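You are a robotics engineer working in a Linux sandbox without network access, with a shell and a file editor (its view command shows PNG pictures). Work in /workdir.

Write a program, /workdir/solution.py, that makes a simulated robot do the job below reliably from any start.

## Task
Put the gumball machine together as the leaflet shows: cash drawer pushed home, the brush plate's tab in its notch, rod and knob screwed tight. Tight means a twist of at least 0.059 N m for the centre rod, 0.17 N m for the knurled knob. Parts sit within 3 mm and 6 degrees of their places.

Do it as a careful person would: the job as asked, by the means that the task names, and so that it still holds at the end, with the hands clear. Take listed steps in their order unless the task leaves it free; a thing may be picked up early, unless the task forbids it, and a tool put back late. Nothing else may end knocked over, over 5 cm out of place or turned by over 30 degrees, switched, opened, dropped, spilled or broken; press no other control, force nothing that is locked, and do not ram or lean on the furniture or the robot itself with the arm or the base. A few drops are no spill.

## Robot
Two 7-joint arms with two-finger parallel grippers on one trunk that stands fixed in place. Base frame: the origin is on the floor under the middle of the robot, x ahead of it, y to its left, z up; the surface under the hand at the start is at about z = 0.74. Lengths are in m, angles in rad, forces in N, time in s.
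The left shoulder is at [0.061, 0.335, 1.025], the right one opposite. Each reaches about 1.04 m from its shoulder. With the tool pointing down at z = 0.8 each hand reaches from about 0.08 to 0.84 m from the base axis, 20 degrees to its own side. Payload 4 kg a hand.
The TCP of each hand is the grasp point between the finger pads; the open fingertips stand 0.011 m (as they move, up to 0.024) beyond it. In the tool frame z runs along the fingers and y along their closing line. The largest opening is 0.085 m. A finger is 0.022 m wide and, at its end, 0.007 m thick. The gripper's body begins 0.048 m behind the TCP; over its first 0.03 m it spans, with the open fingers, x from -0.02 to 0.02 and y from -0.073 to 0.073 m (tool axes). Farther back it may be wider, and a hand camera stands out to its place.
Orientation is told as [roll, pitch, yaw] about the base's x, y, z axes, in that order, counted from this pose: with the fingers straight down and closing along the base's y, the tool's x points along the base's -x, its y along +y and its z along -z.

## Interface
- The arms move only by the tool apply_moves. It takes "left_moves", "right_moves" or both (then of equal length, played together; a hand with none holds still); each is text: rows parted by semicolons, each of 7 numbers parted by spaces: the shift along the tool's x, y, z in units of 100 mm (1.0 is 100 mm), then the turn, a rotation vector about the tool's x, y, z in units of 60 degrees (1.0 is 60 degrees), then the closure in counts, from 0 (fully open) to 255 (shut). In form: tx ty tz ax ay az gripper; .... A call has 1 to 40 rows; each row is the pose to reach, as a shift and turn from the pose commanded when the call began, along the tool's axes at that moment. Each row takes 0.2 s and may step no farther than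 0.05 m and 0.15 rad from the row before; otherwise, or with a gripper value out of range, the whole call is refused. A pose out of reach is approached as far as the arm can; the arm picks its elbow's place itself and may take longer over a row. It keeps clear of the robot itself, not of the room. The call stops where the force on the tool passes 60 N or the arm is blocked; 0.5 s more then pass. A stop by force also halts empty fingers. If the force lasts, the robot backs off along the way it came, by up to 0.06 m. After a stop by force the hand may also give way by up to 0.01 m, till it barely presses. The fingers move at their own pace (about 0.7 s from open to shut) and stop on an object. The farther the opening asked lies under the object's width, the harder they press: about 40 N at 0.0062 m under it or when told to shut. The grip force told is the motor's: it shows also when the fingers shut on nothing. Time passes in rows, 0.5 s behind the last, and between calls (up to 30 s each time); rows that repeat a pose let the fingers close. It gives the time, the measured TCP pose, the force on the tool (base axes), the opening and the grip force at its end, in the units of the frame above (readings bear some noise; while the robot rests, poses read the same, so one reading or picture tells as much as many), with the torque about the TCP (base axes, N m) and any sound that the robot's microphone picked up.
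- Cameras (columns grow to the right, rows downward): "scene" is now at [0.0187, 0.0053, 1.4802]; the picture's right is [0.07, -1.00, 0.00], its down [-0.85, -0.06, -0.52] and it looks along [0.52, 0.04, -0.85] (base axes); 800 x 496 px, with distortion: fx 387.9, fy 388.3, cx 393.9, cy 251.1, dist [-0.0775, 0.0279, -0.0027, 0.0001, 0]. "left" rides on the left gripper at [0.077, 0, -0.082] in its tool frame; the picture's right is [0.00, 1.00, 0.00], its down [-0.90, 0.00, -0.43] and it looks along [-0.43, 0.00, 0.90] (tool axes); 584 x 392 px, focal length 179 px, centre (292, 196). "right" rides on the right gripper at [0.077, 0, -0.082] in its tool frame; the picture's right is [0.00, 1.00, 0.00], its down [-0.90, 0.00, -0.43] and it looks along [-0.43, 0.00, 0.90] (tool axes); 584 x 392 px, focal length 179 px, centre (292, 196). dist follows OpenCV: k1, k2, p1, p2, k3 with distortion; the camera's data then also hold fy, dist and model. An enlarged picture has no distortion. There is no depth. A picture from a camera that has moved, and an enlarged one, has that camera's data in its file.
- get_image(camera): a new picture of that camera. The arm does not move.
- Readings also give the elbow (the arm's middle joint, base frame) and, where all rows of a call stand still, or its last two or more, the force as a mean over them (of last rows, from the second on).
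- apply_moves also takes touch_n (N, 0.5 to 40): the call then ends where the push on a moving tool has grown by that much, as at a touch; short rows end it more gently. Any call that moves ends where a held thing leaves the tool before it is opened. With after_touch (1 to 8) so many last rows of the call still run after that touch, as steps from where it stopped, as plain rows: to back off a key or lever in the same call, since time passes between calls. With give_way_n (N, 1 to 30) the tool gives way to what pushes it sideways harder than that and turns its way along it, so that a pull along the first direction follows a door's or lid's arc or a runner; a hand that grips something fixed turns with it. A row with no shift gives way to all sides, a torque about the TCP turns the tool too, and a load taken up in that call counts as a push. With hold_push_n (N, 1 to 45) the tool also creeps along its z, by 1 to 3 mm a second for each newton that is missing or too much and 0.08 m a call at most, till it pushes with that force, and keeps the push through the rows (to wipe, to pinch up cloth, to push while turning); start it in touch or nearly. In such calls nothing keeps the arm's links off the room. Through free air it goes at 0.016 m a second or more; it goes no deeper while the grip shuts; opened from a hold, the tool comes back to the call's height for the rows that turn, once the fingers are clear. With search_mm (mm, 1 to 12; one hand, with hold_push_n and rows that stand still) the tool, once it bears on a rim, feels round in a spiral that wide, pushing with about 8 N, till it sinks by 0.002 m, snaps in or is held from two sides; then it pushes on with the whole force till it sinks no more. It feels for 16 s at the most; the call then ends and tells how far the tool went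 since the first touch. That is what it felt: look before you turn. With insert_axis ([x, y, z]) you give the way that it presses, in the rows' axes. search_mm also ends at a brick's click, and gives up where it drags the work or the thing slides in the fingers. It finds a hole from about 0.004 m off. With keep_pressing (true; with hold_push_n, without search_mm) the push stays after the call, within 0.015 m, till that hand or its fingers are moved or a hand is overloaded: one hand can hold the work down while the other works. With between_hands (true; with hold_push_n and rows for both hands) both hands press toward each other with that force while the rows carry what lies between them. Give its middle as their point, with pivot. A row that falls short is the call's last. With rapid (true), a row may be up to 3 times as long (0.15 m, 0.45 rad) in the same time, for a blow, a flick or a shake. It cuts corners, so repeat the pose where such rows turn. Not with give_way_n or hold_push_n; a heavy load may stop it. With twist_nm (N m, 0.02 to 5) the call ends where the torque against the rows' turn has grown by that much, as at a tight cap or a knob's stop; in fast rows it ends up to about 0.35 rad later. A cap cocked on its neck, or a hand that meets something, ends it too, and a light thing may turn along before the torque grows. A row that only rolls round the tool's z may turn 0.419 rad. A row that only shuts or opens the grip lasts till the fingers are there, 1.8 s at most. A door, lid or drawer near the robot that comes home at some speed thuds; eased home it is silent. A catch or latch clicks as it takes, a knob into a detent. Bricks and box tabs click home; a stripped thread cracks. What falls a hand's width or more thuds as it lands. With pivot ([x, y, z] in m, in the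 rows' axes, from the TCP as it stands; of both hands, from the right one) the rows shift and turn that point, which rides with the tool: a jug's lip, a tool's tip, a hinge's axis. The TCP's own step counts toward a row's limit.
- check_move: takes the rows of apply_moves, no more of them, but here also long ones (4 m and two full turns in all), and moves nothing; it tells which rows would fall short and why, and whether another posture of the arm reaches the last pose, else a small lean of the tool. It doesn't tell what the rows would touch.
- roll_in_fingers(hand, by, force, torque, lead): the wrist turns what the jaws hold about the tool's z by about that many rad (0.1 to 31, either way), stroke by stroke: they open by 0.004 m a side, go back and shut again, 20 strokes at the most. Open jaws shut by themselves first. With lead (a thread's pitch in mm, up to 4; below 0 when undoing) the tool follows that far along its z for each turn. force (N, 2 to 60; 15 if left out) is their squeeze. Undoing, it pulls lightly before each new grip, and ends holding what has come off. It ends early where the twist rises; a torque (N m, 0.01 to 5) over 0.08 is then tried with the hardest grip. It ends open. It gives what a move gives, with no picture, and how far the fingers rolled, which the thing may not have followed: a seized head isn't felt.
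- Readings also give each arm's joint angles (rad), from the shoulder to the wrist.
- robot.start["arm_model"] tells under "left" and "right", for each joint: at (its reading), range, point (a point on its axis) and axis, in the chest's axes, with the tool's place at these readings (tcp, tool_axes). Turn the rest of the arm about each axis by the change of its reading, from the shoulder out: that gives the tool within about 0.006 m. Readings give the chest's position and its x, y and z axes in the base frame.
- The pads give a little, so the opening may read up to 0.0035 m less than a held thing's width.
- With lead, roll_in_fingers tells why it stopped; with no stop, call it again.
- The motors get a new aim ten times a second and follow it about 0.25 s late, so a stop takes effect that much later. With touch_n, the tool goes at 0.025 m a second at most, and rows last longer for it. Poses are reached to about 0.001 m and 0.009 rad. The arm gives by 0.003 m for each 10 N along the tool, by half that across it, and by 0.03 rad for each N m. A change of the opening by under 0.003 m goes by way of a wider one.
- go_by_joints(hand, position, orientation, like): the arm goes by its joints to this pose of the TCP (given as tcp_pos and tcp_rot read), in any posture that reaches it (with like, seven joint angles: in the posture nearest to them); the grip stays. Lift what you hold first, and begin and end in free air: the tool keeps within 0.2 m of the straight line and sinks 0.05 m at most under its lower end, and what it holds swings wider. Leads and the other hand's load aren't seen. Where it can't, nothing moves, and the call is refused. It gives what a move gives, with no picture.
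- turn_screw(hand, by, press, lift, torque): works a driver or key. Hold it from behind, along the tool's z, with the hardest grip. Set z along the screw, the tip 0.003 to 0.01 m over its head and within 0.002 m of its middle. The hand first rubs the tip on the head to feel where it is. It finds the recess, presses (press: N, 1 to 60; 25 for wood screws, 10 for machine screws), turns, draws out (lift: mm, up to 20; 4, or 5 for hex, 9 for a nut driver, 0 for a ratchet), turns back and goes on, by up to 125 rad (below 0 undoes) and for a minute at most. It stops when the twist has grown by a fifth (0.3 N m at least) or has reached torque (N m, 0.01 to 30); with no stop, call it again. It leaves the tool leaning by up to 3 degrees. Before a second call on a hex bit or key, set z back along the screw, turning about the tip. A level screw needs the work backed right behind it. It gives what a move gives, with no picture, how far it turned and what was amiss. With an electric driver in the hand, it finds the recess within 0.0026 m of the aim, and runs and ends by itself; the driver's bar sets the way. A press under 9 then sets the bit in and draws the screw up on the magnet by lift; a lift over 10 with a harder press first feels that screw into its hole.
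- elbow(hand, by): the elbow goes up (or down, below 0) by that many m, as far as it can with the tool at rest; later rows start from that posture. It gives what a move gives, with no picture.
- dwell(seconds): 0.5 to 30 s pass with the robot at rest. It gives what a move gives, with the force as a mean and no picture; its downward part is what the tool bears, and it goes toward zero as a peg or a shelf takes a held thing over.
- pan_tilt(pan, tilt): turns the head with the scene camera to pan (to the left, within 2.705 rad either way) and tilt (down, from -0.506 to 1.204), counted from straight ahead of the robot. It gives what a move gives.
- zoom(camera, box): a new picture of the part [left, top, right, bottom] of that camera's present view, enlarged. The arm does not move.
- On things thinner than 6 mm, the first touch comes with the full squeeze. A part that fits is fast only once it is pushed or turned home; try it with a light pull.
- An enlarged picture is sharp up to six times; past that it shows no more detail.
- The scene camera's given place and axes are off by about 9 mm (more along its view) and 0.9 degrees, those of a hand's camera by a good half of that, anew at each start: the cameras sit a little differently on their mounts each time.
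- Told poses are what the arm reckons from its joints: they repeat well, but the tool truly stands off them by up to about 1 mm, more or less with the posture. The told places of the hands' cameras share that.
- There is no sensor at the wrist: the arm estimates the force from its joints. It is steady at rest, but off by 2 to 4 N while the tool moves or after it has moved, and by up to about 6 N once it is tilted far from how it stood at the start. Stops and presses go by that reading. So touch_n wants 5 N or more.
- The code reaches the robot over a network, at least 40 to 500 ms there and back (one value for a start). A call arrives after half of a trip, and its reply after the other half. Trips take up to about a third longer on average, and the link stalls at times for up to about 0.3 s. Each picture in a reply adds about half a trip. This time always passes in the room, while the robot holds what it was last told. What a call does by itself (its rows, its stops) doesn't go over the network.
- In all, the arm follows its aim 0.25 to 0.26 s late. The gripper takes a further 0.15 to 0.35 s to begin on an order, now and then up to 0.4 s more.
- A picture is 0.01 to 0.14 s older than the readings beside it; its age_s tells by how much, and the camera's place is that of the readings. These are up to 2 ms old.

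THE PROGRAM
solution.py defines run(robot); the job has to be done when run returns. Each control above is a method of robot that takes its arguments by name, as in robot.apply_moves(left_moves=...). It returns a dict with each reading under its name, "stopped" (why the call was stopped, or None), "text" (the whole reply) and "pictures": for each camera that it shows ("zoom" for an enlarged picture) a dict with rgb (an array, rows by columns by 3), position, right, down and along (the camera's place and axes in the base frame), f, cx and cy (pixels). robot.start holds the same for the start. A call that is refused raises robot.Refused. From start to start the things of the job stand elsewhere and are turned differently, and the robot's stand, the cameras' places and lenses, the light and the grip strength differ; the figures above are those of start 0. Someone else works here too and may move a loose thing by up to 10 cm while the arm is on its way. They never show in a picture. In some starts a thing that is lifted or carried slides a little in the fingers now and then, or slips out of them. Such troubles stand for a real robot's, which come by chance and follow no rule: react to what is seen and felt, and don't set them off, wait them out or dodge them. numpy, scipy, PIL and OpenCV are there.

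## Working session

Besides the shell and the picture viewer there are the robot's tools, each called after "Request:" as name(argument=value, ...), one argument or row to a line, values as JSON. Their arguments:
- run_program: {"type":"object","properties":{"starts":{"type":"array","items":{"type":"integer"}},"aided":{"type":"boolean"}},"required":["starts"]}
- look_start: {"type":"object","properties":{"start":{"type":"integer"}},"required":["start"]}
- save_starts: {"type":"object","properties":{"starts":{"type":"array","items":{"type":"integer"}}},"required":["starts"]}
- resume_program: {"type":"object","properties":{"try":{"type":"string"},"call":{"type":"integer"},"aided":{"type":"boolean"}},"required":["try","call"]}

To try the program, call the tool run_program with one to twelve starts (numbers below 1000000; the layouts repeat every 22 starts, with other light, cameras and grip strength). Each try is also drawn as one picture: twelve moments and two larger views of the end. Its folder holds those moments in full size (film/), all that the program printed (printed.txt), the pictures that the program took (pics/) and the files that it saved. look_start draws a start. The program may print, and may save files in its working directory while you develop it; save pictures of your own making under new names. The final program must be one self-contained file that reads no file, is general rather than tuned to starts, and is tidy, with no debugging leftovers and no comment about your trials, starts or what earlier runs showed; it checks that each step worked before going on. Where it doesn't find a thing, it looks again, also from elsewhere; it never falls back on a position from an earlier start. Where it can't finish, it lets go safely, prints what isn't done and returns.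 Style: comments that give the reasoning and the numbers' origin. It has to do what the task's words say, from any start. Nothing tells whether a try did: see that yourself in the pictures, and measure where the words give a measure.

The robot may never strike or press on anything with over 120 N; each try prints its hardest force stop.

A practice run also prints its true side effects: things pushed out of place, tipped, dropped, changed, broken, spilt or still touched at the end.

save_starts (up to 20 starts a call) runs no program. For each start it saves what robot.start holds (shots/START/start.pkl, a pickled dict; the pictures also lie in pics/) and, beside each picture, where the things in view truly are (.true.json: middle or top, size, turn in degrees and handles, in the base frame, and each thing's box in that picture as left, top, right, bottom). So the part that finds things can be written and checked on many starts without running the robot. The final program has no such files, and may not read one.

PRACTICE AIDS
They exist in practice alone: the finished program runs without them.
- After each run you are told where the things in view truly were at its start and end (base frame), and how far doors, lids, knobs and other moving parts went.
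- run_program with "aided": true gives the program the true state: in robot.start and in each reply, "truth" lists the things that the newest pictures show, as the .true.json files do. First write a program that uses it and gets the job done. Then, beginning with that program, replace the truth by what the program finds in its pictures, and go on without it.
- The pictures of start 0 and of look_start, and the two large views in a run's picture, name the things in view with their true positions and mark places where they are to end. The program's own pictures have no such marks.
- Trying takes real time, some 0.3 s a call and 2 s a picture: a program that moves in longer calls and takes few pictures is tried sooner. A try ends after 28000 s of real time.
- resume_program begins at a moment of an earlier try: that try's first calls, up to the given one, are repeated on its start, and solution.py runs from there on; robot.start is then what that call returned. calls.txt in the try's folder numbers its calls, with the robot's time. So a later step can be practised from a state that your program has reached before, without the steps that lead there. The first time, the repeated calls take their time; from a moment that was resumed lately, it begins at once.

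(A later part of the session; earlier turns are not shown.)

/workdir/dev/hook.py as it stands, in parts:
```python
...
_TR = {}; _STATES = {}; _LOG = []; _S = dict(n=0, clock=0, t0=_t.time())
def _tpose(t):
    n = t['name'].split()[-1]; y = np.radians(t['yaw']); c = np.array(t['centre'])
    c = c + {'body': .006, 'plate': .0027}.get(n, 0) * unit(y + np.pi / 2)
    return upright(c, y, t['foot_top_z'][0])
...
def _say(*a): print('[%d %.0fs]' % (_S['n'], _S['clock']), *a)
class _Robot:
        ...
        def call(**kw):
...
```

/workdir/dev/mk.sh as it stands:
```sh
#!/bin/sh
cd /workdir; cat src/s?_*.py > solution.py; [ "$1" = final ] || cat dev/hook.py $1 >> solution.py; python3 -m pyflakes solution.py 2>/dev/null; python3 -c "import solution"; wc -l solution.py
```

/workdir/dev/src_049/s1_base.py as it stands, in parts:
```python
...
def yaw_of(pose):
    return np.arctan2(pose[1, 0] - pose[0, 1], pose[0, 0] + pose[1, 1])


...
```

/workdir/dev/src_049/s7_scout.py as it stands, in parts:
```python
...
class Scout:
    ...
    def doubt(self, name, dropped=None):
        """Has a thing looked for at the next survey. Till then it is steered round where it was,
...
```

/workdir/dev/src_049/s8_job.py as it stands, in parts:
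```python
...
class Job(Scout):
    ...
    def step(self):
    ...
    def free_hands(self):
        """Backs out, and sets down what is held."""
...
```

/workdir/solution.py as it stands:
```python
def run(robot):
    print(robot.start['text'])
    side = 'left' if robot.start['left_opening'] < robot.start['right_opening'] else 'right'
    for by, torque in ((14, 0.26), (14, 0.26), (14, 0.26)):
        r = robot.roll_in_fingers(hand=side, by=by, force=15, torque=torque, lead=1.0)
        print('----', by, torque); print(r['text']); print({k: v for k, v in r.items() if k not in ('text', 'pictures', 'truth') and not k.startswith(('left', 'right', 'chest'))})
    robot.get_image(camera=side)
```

```bash
cd /workdir; cat dev/mos.py | head -20; awk '{printf "%s:%s ", $1, substr($4,1,4)} NR%24==0{print ""}' runs/049_start15/calls.txt | sed -n 4,12p; cat runs/049_start15/pics/$(ls runs/049_start15/pics | grep json | sed -n 40p)
```

```text
import sys,cv2,numpy as np,glob
# mos.py out cols files...
cols=int(sys.argv[1]); fs=sys.argv[2:]
ims=[]
for f in fs:
    im=cv2.resize(cv2.imread(f),(584,392),interpolation=cv2.INTER_AREA); cv2.putText(im,f.split('/')[-1],(5,15),0,.5,(0,255,255)); ims.append(im)
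while len(ims)%cols: ims.append(ims[0]*0)
cv2.imwrite('/workdir/pics/m1.png',np.vstack([np.hstack(ims[i:i+cols]) for i in range(0,len(ims),cols)]))
73:zoom 74:appl 75:zoom 76:zoom 77:appl 78:appl 79:dwel 80:zoom 81:appl 82:appl 83:appl 84:appl 85:appl 86:dwel 87:zoom 88:appl 89:appl 90:appl 91:appl 92:appl 93:zoom 94:appl 95:appl 96:dwel 
97:zoom 98:appl 99:appl 100:appl 101:appl 102:appl 103:appl 104:appl 105:appl 106:appl 107:appl 108:appl 109:appl 110:appl 111:dwel 112:zoom 113:appl 114:zoom 115:appl 116:appl 117:dwel 118:zoom 119:appl 120:appl 
121:appl 122:appl 123:appl 124:appl 125:appl 126:appl 127:appl 128:appl 129:dwel 130:zoom 131:appl 132:zoom 133:zoom 134:appl 135:appl 136:appl 137:dwel 138:zoom 139:appl 140:appl 141:appl 142:appl 143:appl 144:appl 
145:dwel 146:zoom 147:appl 148:appl 149:appl 150:appl 151:appl 152:zoom 153:appl 154:appl 155:dwel 156:zoom 157:appl 158:appl 159:appl 160:appl 161:appl 162:dwel 163:zoom 164:dwel 165:zoom 166:appl 167:appl 168:appl 
169:appl 170:appl 171:appl 172:dwel 173:zoom 174:dwel 175:zoom 176:appl 177:appl 178:appl 179:appl 180:appl 181:appl 182:dwel 183:zoom 184:dwel 185:zoom 186:appl 187:appl 188:appl 189:appl 190:appl 191:appl 192:dwel 
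193:zoom 194:appl 195:appl 196:appl 197:appl 198:appl 199:zoom 200:appl 201:appl 202:dwel 203:zoom 204:appl 205:appl 206:appl 207:appl 208:appl 209:appl 210:zoom 211:appl 212:dwel 213:zoom 214:appl 215:appl 216:dwel 
217:zoom 218:appl 219:appl 220:appl 221:appl 222:appl 223:dwel 224:zoom 225:dwel 226:zoom 227:appl 228:appl 229:appl 230:appl 231:appl 232:appl 233:dwel 234:zoom 235:dwel 236:zoom 237:appl 238:appl 239:appl 240:appl 
241:appl 242:appl 243:dwel 244:zoom 245:dwel 246:zoom 247:appl 248:appl 249:appl 250:appl 251:appl 252:appl 253:dwel 254:zoom 255:appl 256:appl 257:appl 258:appl 259:appl 260:zoom 261:appl 262:appl 263:dwel 264:zoom 
265:appl 266:appl 267:appl 268:appl 269:appl 270:dwel 271:zoom 272:dwel 273:zoom 274:appl 275:appl 276:appl 277:appl 278:appl 279:appl 280:dwel 281:zoom 282:dwel 283:zoom 284:appl 285:appl 286:appl 287:appl 288:appl 
{"position": [0.5356, -0.1425, 0.8977], "right": [-0.1904, -0.9817, 0.0064], "down": [-0.9404, 0.1842, 0.2859], "along": [-0.2819, 0.0483, -0.9583], "f": 333.5, "cx": 295.7, "cy": 287.1, "age_s": 0.072}
```

View /workdir/runs/049_start15/film.png

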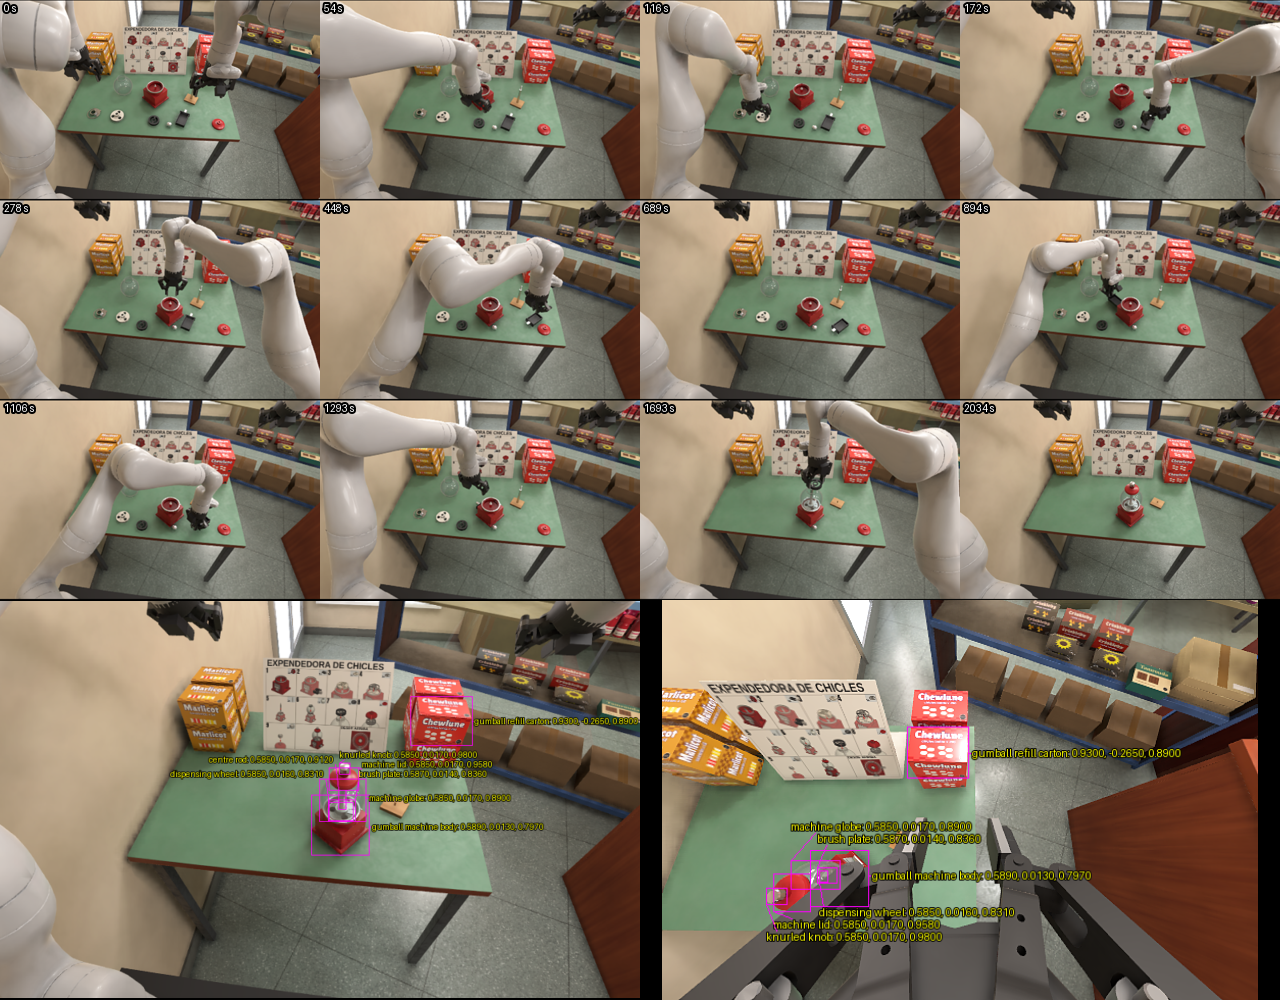

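```bash
cd /workdir; P=runs/049_start15/pics; sed -n 160,182p runs/049_start15/calls.txt | tr '\n' ';'; python3 dev/mos.py 3 $P/156_zoom.png $P/163_zoom.png $P/165_zoom.png $P/173_zoom.png $P/175_zoom.png $P/185_zoom.png
```

```text
160 351.6 s apply_moves;161 360.0 s apply_moves;162 361.1 s dwell;163 361.2 s zoom;164 362.8 s dwell;165 362.9 s zoom;166 365.4 s apply_moves;167 366.6 s apply_moves;168 367.6 s apply_moves;169 369.1 s apply_moves;170 370.2 s apply_moves;171 372.6 s apply_moves;172 373.7 s dwell;173 373.8 s zoom;174 375.4 s dwell;175 375.5 s zoom;176 378.0 s apply_moves;177 379.2 s apply_moves;178 380.1 s apply_moves;179 381.7 s apply_moves;180 382.6 s apply_moves;181 385.1 s apply_moves;182 386.1 s dwell;[ WARN:0@0.008] global loadsave.cpp:275 findDecoder imread_('runs/049_start15/pics/156_zoom.png'): can't open/read file: check file path/integrity
Traceback (most recent call last):
  File "/workdir/dev/mos.py", line 6, in <module>
    im=cv2.resize(cv2.imread(f),(584,392),interpolation=cv2.INTER_AREA); cv2.putText(im,f.split('/')[-1],(5,15),0,.5,(0,255,255)); ims.append(im)
cv2.error: OpenCV(4.12.0) /io/opencv/modules/imgproc/src/resize.cpp:4208: error: (-215:Assertion failed) !ssize.empty() in function 'resize'
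```

View /workdir/pics/m1.png

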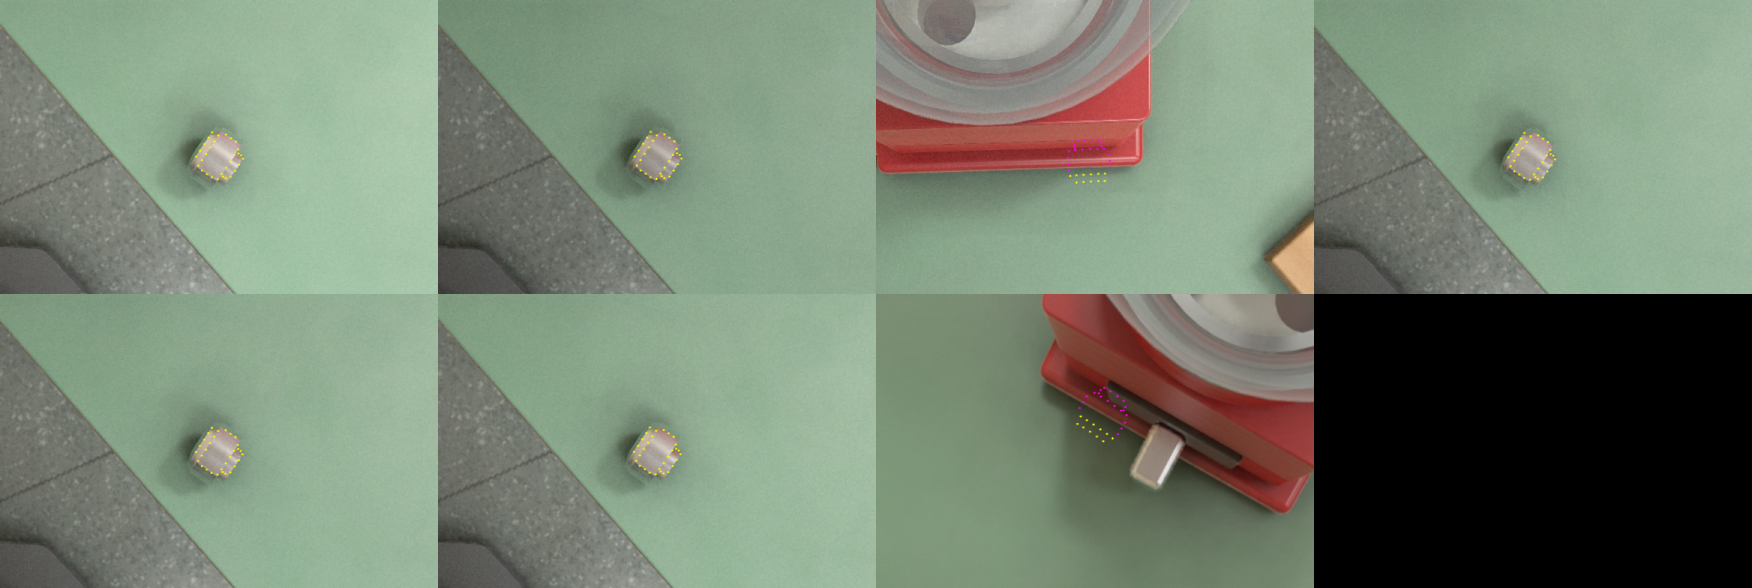

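```bash
cd /workdir; cat > dev/byc.py <<'E'
import sys,glob,os
# byc.py RUN COLS call...
d='/workdir/runs/'+sys.argv[1]
calls=[int(l.split()[0]) for l in open(d+'/calls.txt') if l.split()[-1]=='zoom']
fs=sorted(glob.glob(d+'/pics/*_zoom.png'),key=lambda f:int(f.split('/')[-1].split('_')[0]))
print(len(calls),len(fs)); m=dict(zip(calls,fs))
os.system('python3 /workdir/dev/mos.py %s %s'%(sys.argv[2],' '.join(m[int(n)] for n in sys.argv[3:])))
E
python3 dev/byc.py 049_start15 3 156 163 165 173 175 185
```

```text
182 182
```

View /workdir/pics/m1.png

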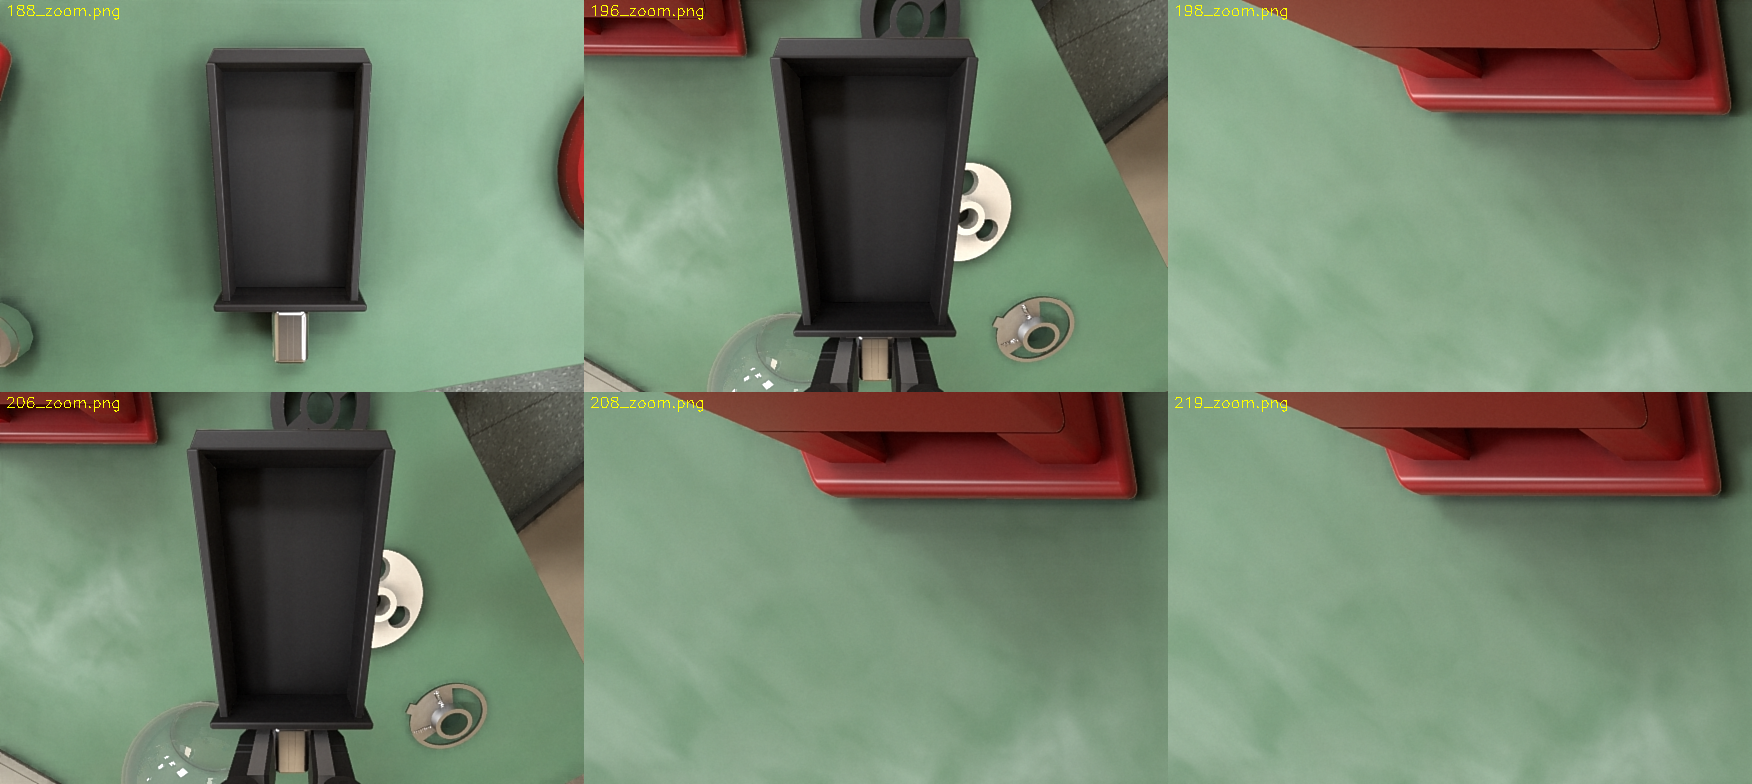

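```bash
cd /workdir; awk '{printf "%s:%s:%d ", $1, substr($4,1,2),$2} NR%20==0{print ""}' runs/049_start14/calls.txt | sed -n 5,15p
```

```text
81:ap:220 82:dw:221 83:zo:221 84:ap:223 85:ap:226 86:ap:228 87:ap:229 88:ap:234 89:dw:235 90:zo:236 91:dw:238 92:zo:238 93:ap:240 94:ap:242 95:ap:243 96:ap:245 97:ap:246 98:ap:248 99:dw:250 100:zo:250 
101:dw:252 102:zo:253 103:ap:255 104:ap:256 105:ap:258 106:ap:259 107:ap:261 108:ap:263 109:dw:264 110:zo:265 111:dw:267 112:zo:267 113:ap:270 114:ap:271 115:ap:272 116:ap:276 117:ap:277 118:ap:279 119:ap:280 120:ap:286 
121:ap:292 122:dw:293 123:zo:293 124:ap:295 125:ap:298 126:ap:301 127:ap:305 128:ap:308 129:ap:309 130:ap:312 131:dw:313 132:zo:314 133:ap:316 134:ap:319 135:ap:322 136:ap:324 137:ap:326 138:ap:328 139:ap:330 140:dw:332 
141:zo:332 142:ap:334 143:ap:337 144:ap:341 145:ap:343 146:ap:344 147:ap:346 148:ap:349 149:dw:350 150:zo:351 151:ap:357 152:zo:357 153:ap:359 154:ap:365 155:dw:366 156:zo:366 157:ap:368 158:ap:371 159:ap:374 160:ap:376 
161:ap:378 162:ap:380 163:ap:382 164:dw:384 165:zo:384 166:ap:386 167:ap:389 168:ap:392 169:ap:394 170:ap:396 171:ap:398 172:ap:401 173:dw:402 174:zo:402 175:ap:405 176:ap:407 177:ap:411 178:ap:413 179:ap:414 180:ap:416 
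181:ap:419 182:dw:420 183:zo:421 184:ap:427 185:zo:427 186:ap:429 187:ap:434 188:dw:436 189:zo:436 190:ap:438 191:ap:441 192:ap:445 193:ap:446 194:ap:448 195:ap:450 196:ap:453 197:dw:454 198:zo:454 199:ap:457 200:ap:459 
201:ap:463 202:ap:465 203:ap:466 204:ap:468 205:ap:471 206:dw:472 207:zo:473 208:ap:475 209:ap:478 210:ap:481 211:ap:483 212:ap:485 213:ap:487 214:ap:489 215:dw:491 216:zo:491 217:ap:497 218:zo:497 219:ap:499 220:ap:505 
221:dw:506 222:zo:506 223:ap:509 224:ap:511 225:ap:515 226:ap:517 227:ap:518 228:ap:521 229:ap:523 230:dw:525 231:zo:525 232:ap:527 233:ap:530 234:ap:533 235:ap:535 236:ap:537 237:ap:539 238:ap:542 239:dw:543 240:zo:543 
241:ap:545 242:ap:548 243:ap:551 244:ap:553 245:ap:555 246:ap:557 247:ap:560 248:dw:561 249:zo:561 250:ap:567 251:zo:568 252:ap:569 253:ap:575 254:dw:576 255:zo:577 256:ap:580 257:ap:582 258:ap:586 259:ap:588 260:ap:589 
261:ap:592 262:ap:594 263:dw:595 264:zo:596 265:ap:602 266:zo:602 267:ap:604 268:ap:609 269:dw:610 270:zo:611 271:ap:612 272:ap:616 273:ap:617 274:ap:619 275:ap:624 276:dw:625 277:zo:626 278:dw:628 279:zo:628 280:ap:630 
281:ap:634 282:ap:636 283:ap:638 284:dw:639 285:zo:640 286:ap:644 287:zo:645 288:ap:647 289:ap:655 290:dw:656 291:zo:656 292:ap:657 293:ap:661 294:ap:663 295:ap:665 296:ap:671 297:dw:673 298:zo:673 299:dw:675 300:zo:675 
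```

```bash
cd /workdir; python3 dev/byc.py 049_start14 3 83 90 92 100 102 112 123 132 141 150 249 264
```

```text
124 124
```

View /workdir/pics/m1.png

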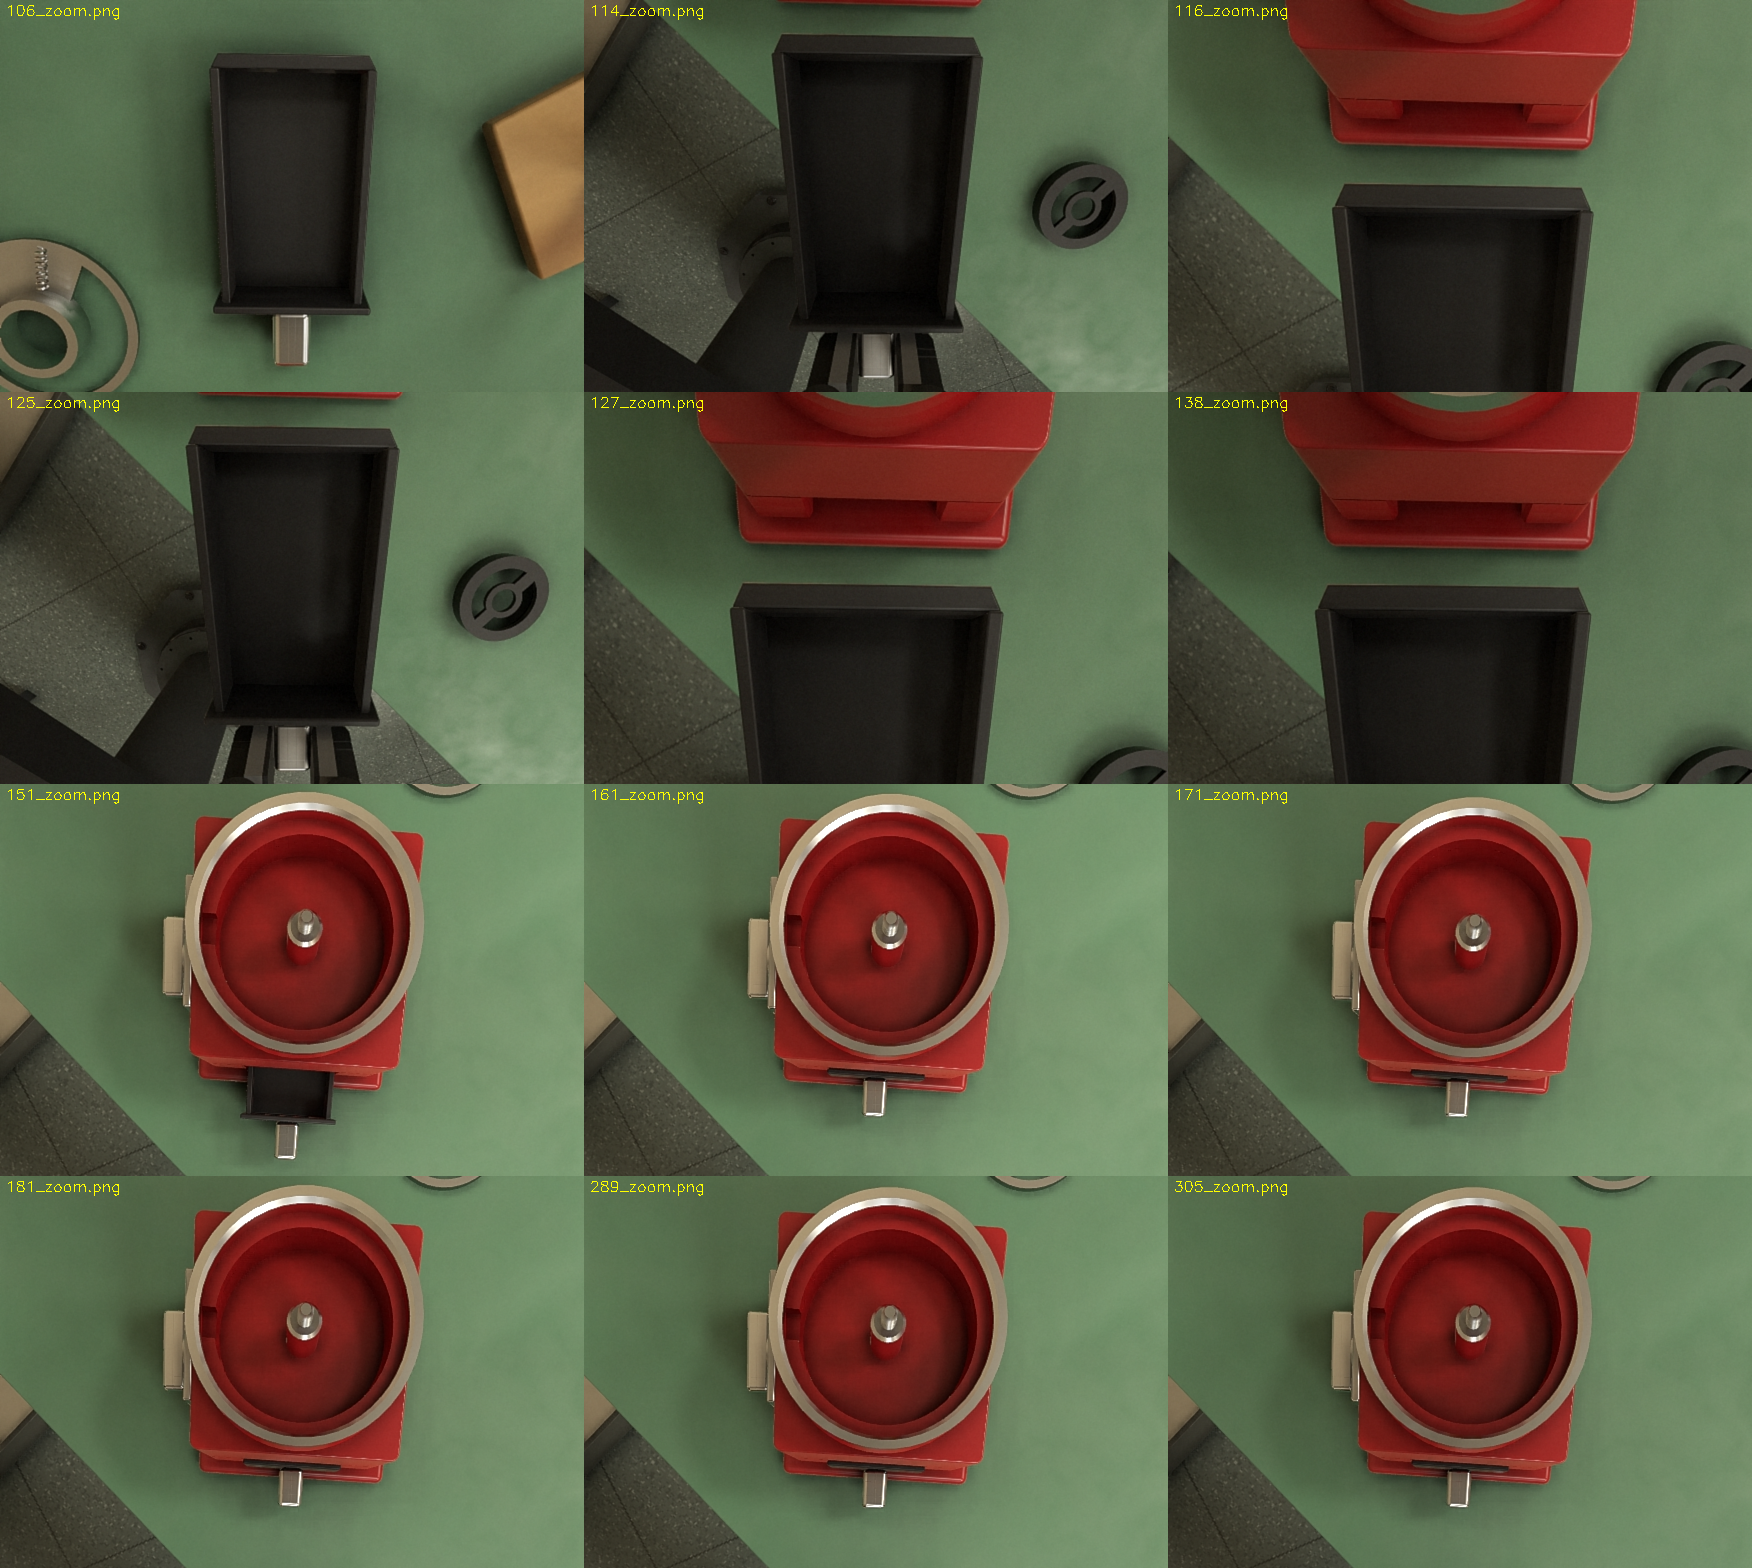

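```bash
cd /workdir; cat > dev/x10.py <<'E'

_mv = Arm.move
def _move(arm, *g, **k):
    r = _mv(arm, *g, **k)
    if arm.load == 'drawer' and _tb.extract_stack()[-2].name == 'put_drawer_in':
        j = _S['job']; b = j.things['body']; d = np.linalg.inv(b) @ arm.tool @ arm.held
        rep = j.robot.get_image(camera='scene') if r else None
        tt = ''
        if r and 'drawer' in _TR and 'body' in _TR:
            D = np.linalg.inv(_tpose(_TR['body'])) @ _tpose(_TR['drawer']); tt = 'true %s yaw %.1f tilt %s' % (D[:3, 3] * 1000, np.degrees(yaw_of(D)), _TR['drawer'].get('tilt'))
        _say('   drawer at', d[:3, 3] * 1000, 'yaw %.1f pitch %.1f' % (np.degrees(yaw_of(d)), np.degrees(d[2, 0])), 'touch', r, 'F', np.array(_S['rep'][arm.side + '_ft_force']) @ b[:3, :3], tt)
    return r
Arm.move = _move
@_dev
def run(robot):
    job = Job(_Robot(robot)); fails = 0
    while 'drawer' not in job.done and fails < 1:
        try: job.free_hands(); job.step()
        except Setback as s:
            print('SETBACK', s); fails += 'drawer does not' in str(s)
            if s.lost: job.doubt(s.lost, s.dropped)
E
sh dev/mk.sh dev/x10.py
```

```text
2341 solution.py
```

Request:
run_program(
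  starts=[14,15],
  aided=true,
)

```text
start 14: the program ran to its end; ended at 352 s after 143 calls; force stops 0; side effects: none; picture: runs/051_start14/film.png
truly, at the start (base frame, m): gumball machine body middle [0.565, 0.229, 0.797], turned -136.0 degrees; cash drawer middle [0.769, 0.173, 0.752], turned 179.0 degrees; dispensing wheel middle [0.788, 0.417, 0.753], turned -79.0 degrees; brush plate middle [0.73, 0.274, 0.747], turned 122.0 degrees; machine globe middle [0.654, 0.439, 0.796], turned -104.0 degrees; top ring middle [0.547, 0.003, 0.746], turned 5.0 degrees; machine lid middle [0.561, -0.224, 0.753], turned -151.0 degrees; centre rod middle [0.79, 0.062, 0.819], turned -64.0 degrees; knurled knob middle [0.724, -0.189, 0.749], turned 46.0 degrees; toffee carton middle [0.93, 0.525, 0.89], turned -93.0 degrees
truly, at the end (base frame, m): gumball machine body middle [0.565, 0.229, 0.797], turned -136.0 degrees; cash drawer middle [0.552, 0.208, 0.764], turned -136.0 degrees; dispensing wheel middle [0.788, 0.417, 0.753], turned -79.0 degrees; brush plate middle [0.73, 0.274, 0.747], turned 122.0 degrees; machine globe middle [0.654, 0.439, 0.796], turned -104.0 degrees; top ring middle [0.547, 0.003, 0.746], turned 5.0 degrees; machine lid middle [0.561, -0.224, 0.753], turned -151.0 degrees; centre rod middle [0.79, 0.062, 0.819], turned -64.0 degrees; knurled knob middle [0.724, -0.189, 0.749], turned 46.0 degrees; peg block middle [0.79, 0.062, 0.753], turned -64.0 degrees
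 lean 0.0 err [-0.5 -3.1  6.6] tt0
[55 144s] calibrated left [ 1.3 -3.2 -8.1 -0.4  9.  -5.3]
[75 203s] calibrated right [-3.9  0.8  4.8  3.9  3.6  0.3]
[77 211s] scene [-5.2  2.4  0.6 -8.2 -8.  -5. ] | body [ 0.4 -0.2  0. ] y0.8 rod [-0.2  0.5  0. ] y0.3 block [-0.2  0.5  0. ] y0.3 lid [0.1 0.5 0. ] wheel [-0.4  1.1  0. ] drawer [0.3 0.  0. ] y-0.6 ring [-0.5 -0.2  0. ] plate [-0.6  0.7  0. ] y-0.3 globe [0.3 0.2 0. ] knob [ 0.2 -0.3  0. ]
[79 211s] GRASP drawer left h -0.03 t 0.00 cost 0.38
[83 223s]   grasp drawer m 0.82/1.00 lean 0.0 err [0.3 0.  0. ] y-0.5 tt0
[85 228s]   MOVED drawer [-58.   4.   0.] yaw -6.0 tilt 0
SETBACK the fingers met something at the drawer
[85 228s] DOUBT drawer dropped from [769.3 173.  740. ]
[92 243s]   measure_fallen drawer m 0.78/1.00 lean 0.0 err [-0.3  0.3  0. ] y-0.1 tt0
[92 243s]   fallen drawer mid [710.7 177.3 752.4] lean 0.0 true [711. 177. 752.] 0
[92 243s] GRASP drawer left h -0.12 t 0.00 cost 0.91
[96 249s]   grasp drawer m 0.81/1.00 lean 0.0 err [-0.1  0.2  0. ] y-0.2 tt0
[99 256s]   opening 14.1
[103 264s]   look_in_hand drawer m 0.70/0.79 lean 0.1 err [ 0.1 -0.8  0.3] y-0.3 tt0
[103 264s]   look_in_hand drawer m 0.73/0.80 lean 0.1 err [ 0.1 -0.6  0.3] y-0.2 tt0
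[103 264s]   held: grip point at [ 0.1 -0.1 16.8] lean 0.1
[105 267s]   sight body m 0.57/0.26 lean 0.0 err [-0.2 -1.1  0. ] y0.1 tt0
[107 271s]    drawer at [105.9  -0.5  19.8] yaw 0.2 pitch 0.0 touch False F [ 0.3 -0.4  0. ] 
[108 272s]    drawer at [105.2  -0.   12.5] yaw 0.2 pitch 0.0 touch False F [-0.2 -0.8  0.5] 
[109 276s]    drawer at [49.8 -0.6 12.2] yaw 0.2 pitch -0.1 touch False F [-0.3 -0.4  0. ] 
[116 293s]   drawer_gap body m 0.58/1.00 lean 0.0 err [ 0.4 -0.5  0. ] y0.4 tt0
[116 293s]   drawer_gap drawer m 0.71/1.00 lean 0.0 err [-1.  -0.8  0. ] y-0.6 tt0
[116 293s]   gap 27.8
[120 306s]   MOVED drawer [19. 19.  1.] yaw -1.0 tilt 0
[125 314s]   drawer_gap body m 0.61/1.00 lean 0.0 err [ 0.4 -0.4  0. ] y0.6 tt0
[125 314s]   drawer_gap drawer m 0.68/1.00 lean 0.0 err [-1.  -1.1  0. ] y0.6 tt0
[125 314s]   gap 1.2
[134 332s]   drawer_gap body m 0.63/1.00 lean 0.0 err [ 0.3 -0.4  0. ] y0.4 tt0
[134 332s]   drawer_gap drawer m 0.67/1.00 lean 0.0 err [-1.2 -1.   0. ] y0.4 tt0
[134 332s]   gap 1.2
[143 351s]   drawer_gap body m 0.65/1.00 lean 0.0 err [ 0.1 -0.7  0. ] y0.6 tt0
[143 351s]   drawer_gap drawer m 0.63/1.00 lean 0.0 err [-1.2 -1.2  0. ] y0.6 tt0
[143 351s]   gap 1.0
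SETBACK the drawer does not go home
[143 351s] END real 379s cpu 30s

start 15: the program ran to its end; ended at 367 s after 170 calls; force stops 0; side effects: gm drawer is still touched; picture: runs/051_start15/film.png
truly, at the start (base frame, m): gumball machine body middle [0.694, 0.07, 0.797], turned 47.0 degrees; cash drawer middle [0.549, -0.086, 0.752], turned -21.0 degrees; dispensing wheel middle [0.543, 0.275, 0.753], turned 18.0 degrees; brush plate middle [0.556, 0.412, 0.747], turned 32.0 degrees; machine globe middle [0.739, 0.274, 0.796], turned 88.0 degrees; top ring middle [0.524, 0.071, 0.746], turned -15.0 degrees; machine lid middle [0.52, -0.274, 0.753], turned -73.0 degrees; centre rod middle [0.689, -0.139, 0.819], turned -117.0 degrees; knurled knob middle [0.502, -0.012, 0.749], turned 5.0 degrees; peg block middle [0.689, -0.139, 0.753], turned -117.0 degrees
truly, at the end (base frame, m): gumball machine body middle [0.592, 0.015, 0.797], turned 48.0 degrees; cash drawer middle [0.654, 0.097, 0.765], turned 47.0 degrees; dispensing wheel middle [0.543, 0.275, 0.753], turned 18.0 degrees; brush plate middle [0.556, 0.412, 0.747], turned 32.0 degrees; machine globe middle [0.739, 0.274, 0.796], turned 88.0 degrees; top ring middle [0.501, 0.16, 0.746], turned -7.0 degrees; machine lid middle [0.52, -0.274, 0.753], turned -73.0 degrees; centre rod middle [0.689, -0.139, 0.819], turned -117.0 degrees; knurled knob middle [0.502, -0.012, 0.749], turned 5.0 degrees; peg block middle [0.689, -0.139, 0.753], turned -117.0 degrees; leaflet middle [1.003, 0.094, 0.873], turned -89.0 degrees; toffee carton middle [0.93, 0.475, 0.79], turned -89.0 degrees; toffee carton middle [0.93, 0.475, 0.89], turned -93.0 degrees; gumball refill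 carton middle [0.93, -0.265, 0.89], turned -91.0 degrees

[114 253s] SLIDE [  0. -40.]
[114 253s] GRASP body right h 0.04 t 0.00 cost 0.04
[118 262s]   grasp body m 0.62/0.94 lean 0.0 err [-0.4  0.5  0. ] y0.1 tt0
[121 268s]   opening 14.0
[130 280s]   measure body m 0.69/0.99 lean 0.0 err [0.1 0.2 0. ] y0.1 tt0
[130 280s]   inspected body True err [0.1 0.2 0. ] y0.1 tt0
[133 286s] ASIDE drawer
[133 286s] GRASP drawer right h 2.77 t 0.15 cost 1.92
[138 303s]   grasp drawer m 0.83/1.00 lean 0.0 err [0.5 0.1 0. ] y-0.2 tt0
[141 308s]   opening 14.0
[146 321s]   look_in_hand drawer m 0.77/0.84 lean 0.3 err [-0.7  0.1  0.4] y-0.1 tt0
[146 321s]   look_in_hand drawer m 0.89/0.84 lean 0.3 err [-0.7 -0.   0.4] y-0.4 tt0
[146 321s]   held: grip point at [ 0.7 -0.1 18.6] lean 0.3
[148 326s]   lowered short 0.1 off [ 0.3 -0.3] F [-0.6 -0.8  2.4]
[152 334s] GRASP drawer left h -0.20 t 0.00 cost 0.52
[156 343s]   grasp drawer m 0.88/1.00 lean 0.0 err [-0.2  0.6  0. ] y-0.3 tt0
[159 348s]   opening 14.0
[163 359s]   look_in_hand drawer m 0.59/0.79 lean 0.1 err [ 0.6  0.5 -0.1] y-0.1 tt0
[163 359s]   look_in_hand drawer m 0.82/0.84 lean 0.4 err [ 0.8  0.4 -0.8] y-0.1 tt0
[163 359s]   held: grip point at [ 1.2 -0.2 17.9] lean 0.4
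[165 361s]   sight body m 0.56/0.18 lean 0.0 err [-0.8  3.7  0. ] y-0.2 tt0
[167 365s]    drawer at [104.3   0.7  20.3] yaw 0.1 pitch -0.2 touch False F [-0.7 -0.8 -0.8] 
[168 366s]    drawer at [104.7   0.7  12.6] yaw 0.1 pitch -0.2 touch False F [-0.1 -0.2 -1. ] 
Traceback (most recent call last):
  File "solution.py", line 2316, in run
    try: f(robot)
         ~^^^^^^^
  File "solution.py", line 2338, in run
    try: job.free_hands(); job.step()
                           ~~~~~~~~^^
  File "solution.py", line 2149, in step
    self.mount(ORDER[len(self.done)])
    ~~~~~~~~~~^^^^^^^^^^^^^^^^^^^^^^^
  File "solution.py", line 2122, in mount
    self.put_drawer_in(arm)
    ~~~~~~~~~~~~~~~~~~^^^^^
  File "solution.py", line 2062, in put_drawer_in
    arm.move(inside, speed=0.02, touch=TOUCH + 2)
    ~~~~~~~~^^^^^^^^^^^^^^^^^^^^^^^^^^^^^^^^^^^^^
  File "solution.py", line 2331, in _move
    _say('   drawer at', d[:3, 3] * 1000, 'yaw %.1f pitch %.1f' % (np.degrees(yaw_of(d)), np.degrees(d[2, 0])), 'touch', r, 'F', np.array(_S['rep'][arm.side + '_ft_force']) @ b[:3, :3], tt)
                                                                                                                                          ~~~~~~~~~^^^^^^^^^^^^^^^^^^^^^^^^
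KeyError: 'left_ft_force'

[170 367s] END real 434s cpu 40s
```

```bash
cd /workdir; grep -h "  gap" runs/0[234]*_start*/printed.txt | awk '$4<10{printf "%s ", $4}'; echo; grep -h "sight body" runs/0[34]*_start*/printed.txt | sed 's/.*sight body//' | sort -t/ -k2 | cut -c1-70 | head -40; for r in runs/039* runs/048*; do grep "look_in_hand drawer" -A2 $r/printed.txt | grep "sight body" | sed 's/.*sight body//' | cut -c1-70; done
```

```text
0.6 0.4 0.6 0.3 0.5 0.8 0.5 0.9 0.6 0.2 0.7 0.6 0.6 0.3 0.6 0.6 0.4 0.2 0.3 0.5 0.8 0.4 0.5 0.8 1.0 0.7 0.2 2.2 0.5 -0.0 0.1 0.2 0.7 0.7 0.4 0.3 
 m 0.67/0.10 lean 0.0 err [ 4.9 -1.2  0. ] y-0.9 tt0
 m 0.75/0.10 lean 0.0 err [0.6 0.6 0. ] y-0.9 tt0
 m 0.72/0.10 lean 0.0 err [0.6 0.8 0. ] y-1.0 tt0
 m 0.77/0.10 lean 0.0 err [1.  0.7 0. ] y-0.8 tt0
 m 0.62/0.15 lean 0.0 err [-4.  -2.7  0. ] y-0.5 tt0
 m 0.66/0.17 lean 0.0 err [-0.2 -2.8  0. ] y0.1 tt0
 m 0.65/0.18 lean 0.0 err [-0.7 -2.2  0. ] y-0.4 tt0
 m 0.54/0.22 lean 0.0 err [-2.1 -4.3  0. ] y2.5 tt0
 m 0.63/0.24 lean 0.0 err [-0.1  0.2  0. ] y0.4 tt0
 m 0.70/0.24 lean 0.0 err [-0.6  1.7  0. ] y-0.2 tt0
 m 0.77/0.24 lean 0.0 err [-0.7 -0.8  0. ] y-0.4 tt0
 m 0.67/0.24 lean 0.0 err [-1.   0.5  0. ] y-0.3 tt0
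 m 0.67/0.24 lean 0.0 err [-1.   0.9  0. ] y-0.1 tt0
 m 0.64/0.24 lean 0.0 err [-1.1 -0.1  0. ] y0.2 tt0
 m 0.67/0.24 lean 0.0 err [-1.3 -0.1  0. ] y0.2 tt0
 m 0.60/0.24 lean 0.0 err [-1.5  1.3  0. ] y-0.4 tt0
 m 0.52/0.25 lean 0.0 err [ 0.4 -0.8  0. ] y-0.1 tt0
 m 0.53/0.25 lean 0.0 err [ 2.1 -0.1  0. ] y-1.3 tt0
 m 0.52/0.25 lean 0.0 err [-0.2 -0.1  0. ] y-0.5 tt0
 m 0.60/0.25 lean 0.0 err [-0.5 -0.9  0. ] y-0.6 tt0
 m 0.66/0.25 lean 0.0 err [-1.   0.6  0. ] y0.0 tt0
 m 0.59/0.25 lean 0.0 err [-1.  -0.7  0. ] y-0.2 tt0
 m 0.68/0.25 lean 0.0 err [-1.1  0.   0. ] y-0.2 tt0
 m 0.66/0.25 lean 0.0 err [-1.2 -0.1  0. ] y0.1 tt0
 m 0.54/0.25 lean 0.0 err [-3.2 -1.6  0. ] y-0.8 tt0
 m 0.50/0.25 lean 0.0 err [0.5 0.1 0. ] y-1.1 tt0
 m 0.45/0.27 lean 0.0 err [-0.8  3.2  0. ] y-1.3 tt0
 m 0.49/0.34 lean 0.0 err [ 0.5 -0.6  0. ] y-0.5 tt0
 m 0.45/0.36 lean 0.0 err [-0.7  0.7  0. ] y-1.2 tt0
 m 0.59/0.46 lean 0.0 err [ 0.7 -1.5  0. ] y-1.1 tt0
 m 0.63/0.70 lean 0.0 err [ 1.2 -1.1  0. ] y0.1 tt0
 m 0.68/0.70 lean 0.0 err [0.  0.2 0. ] y-0.6 tt0
 m 0.77/0.71 lean 0.0 err [ 0.3 -0.5  0. ] y-0.0 tt0
 m 0.70/0.71 lean 0.0 err [-0.2 -0.2  0. ] y-0.5 tt0
 m 0.70/0.71 lean 0.0 err [0.1 0.1 0. ] y-0.6 tt0
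 m 0.79/0.72 lean 0.0 err [ 0.2 -0.6  0. ] y-0.0 tt0
 m 0.74/0.72 lean 0.0 err [-0.3  0.2  0. ] y-0.5 tt0
 m 0.80/0.72 lean 0.0 err [-0.3  0.5  0. ] y-0.3 tt0
 m 0.80/0.72 lean 0.0 err [-0.3  0.8  0. ] y-0.5 tt0
 m 0.80/0.72 lean 0.0 err [-0.3  0.9  0. ] y0.3 tt0
 m 0.66/0.25 lean 0.0 err [-1.2 -0.1  0. ] y0.1 tt0
 m 0.67/0.24 lean 0.0 err [-1.3 -0.1  0. ] y0.2 tt0
 m 0.64/0.24 lean 0.0 err [-1.1 -0.1  0. ] y0.2 tt0
 m 0.59/0.46 lean 0.0 err [ 0.7 -1.5  0. ] y-1.1 tt0
 m 0.45/0.36 lean 0.0 err [-0.7  0.7  0. ] y-1.2 tt0
 m 0.66/0.17 lean 0.0 err [-0.2 -2.8  0. ] y0.1 tt0
 m 0.54/0.22 lean 0.0 err [-2.1 -4.3  0. ] y2.5 tt0
 m 0.52/0.25 lean 0.0 err [ 0.4 -0.8  0. ] y-0.1 tt0
 m 0.54/0.25 lean 0.0 err [-3.2 -1.6  0. ] y-0.8 tt0
 m 0.60/0.25 lean 0.0 err [-0.5 -0.9  0. ] y-0.6 tt0
 m 0.45/0.27 lean 0.0 err [-0.8  3.2  0. ] y-1.3 tt0
 m 0.49/0.34 lean 0.0 err [ 0.5 -0.6  0. ] y-0.5 tt0
 m 0.63/0.24 lean 0.0 err [-0.1  0.2  0. ] y0.4 tt0
 m 0.53/0.25 lean 0.0 err [ 2.1 -0.1  0. ] y-1.3 tt0
 m 0.65/0.18 lean 0.0 err [-0.7 -2.2  0. ] y-0.4 tt0
 m 0.77/0.24 lean 0.0 err [-0.7 -0.8  0. ] y-0.4 tt0
```

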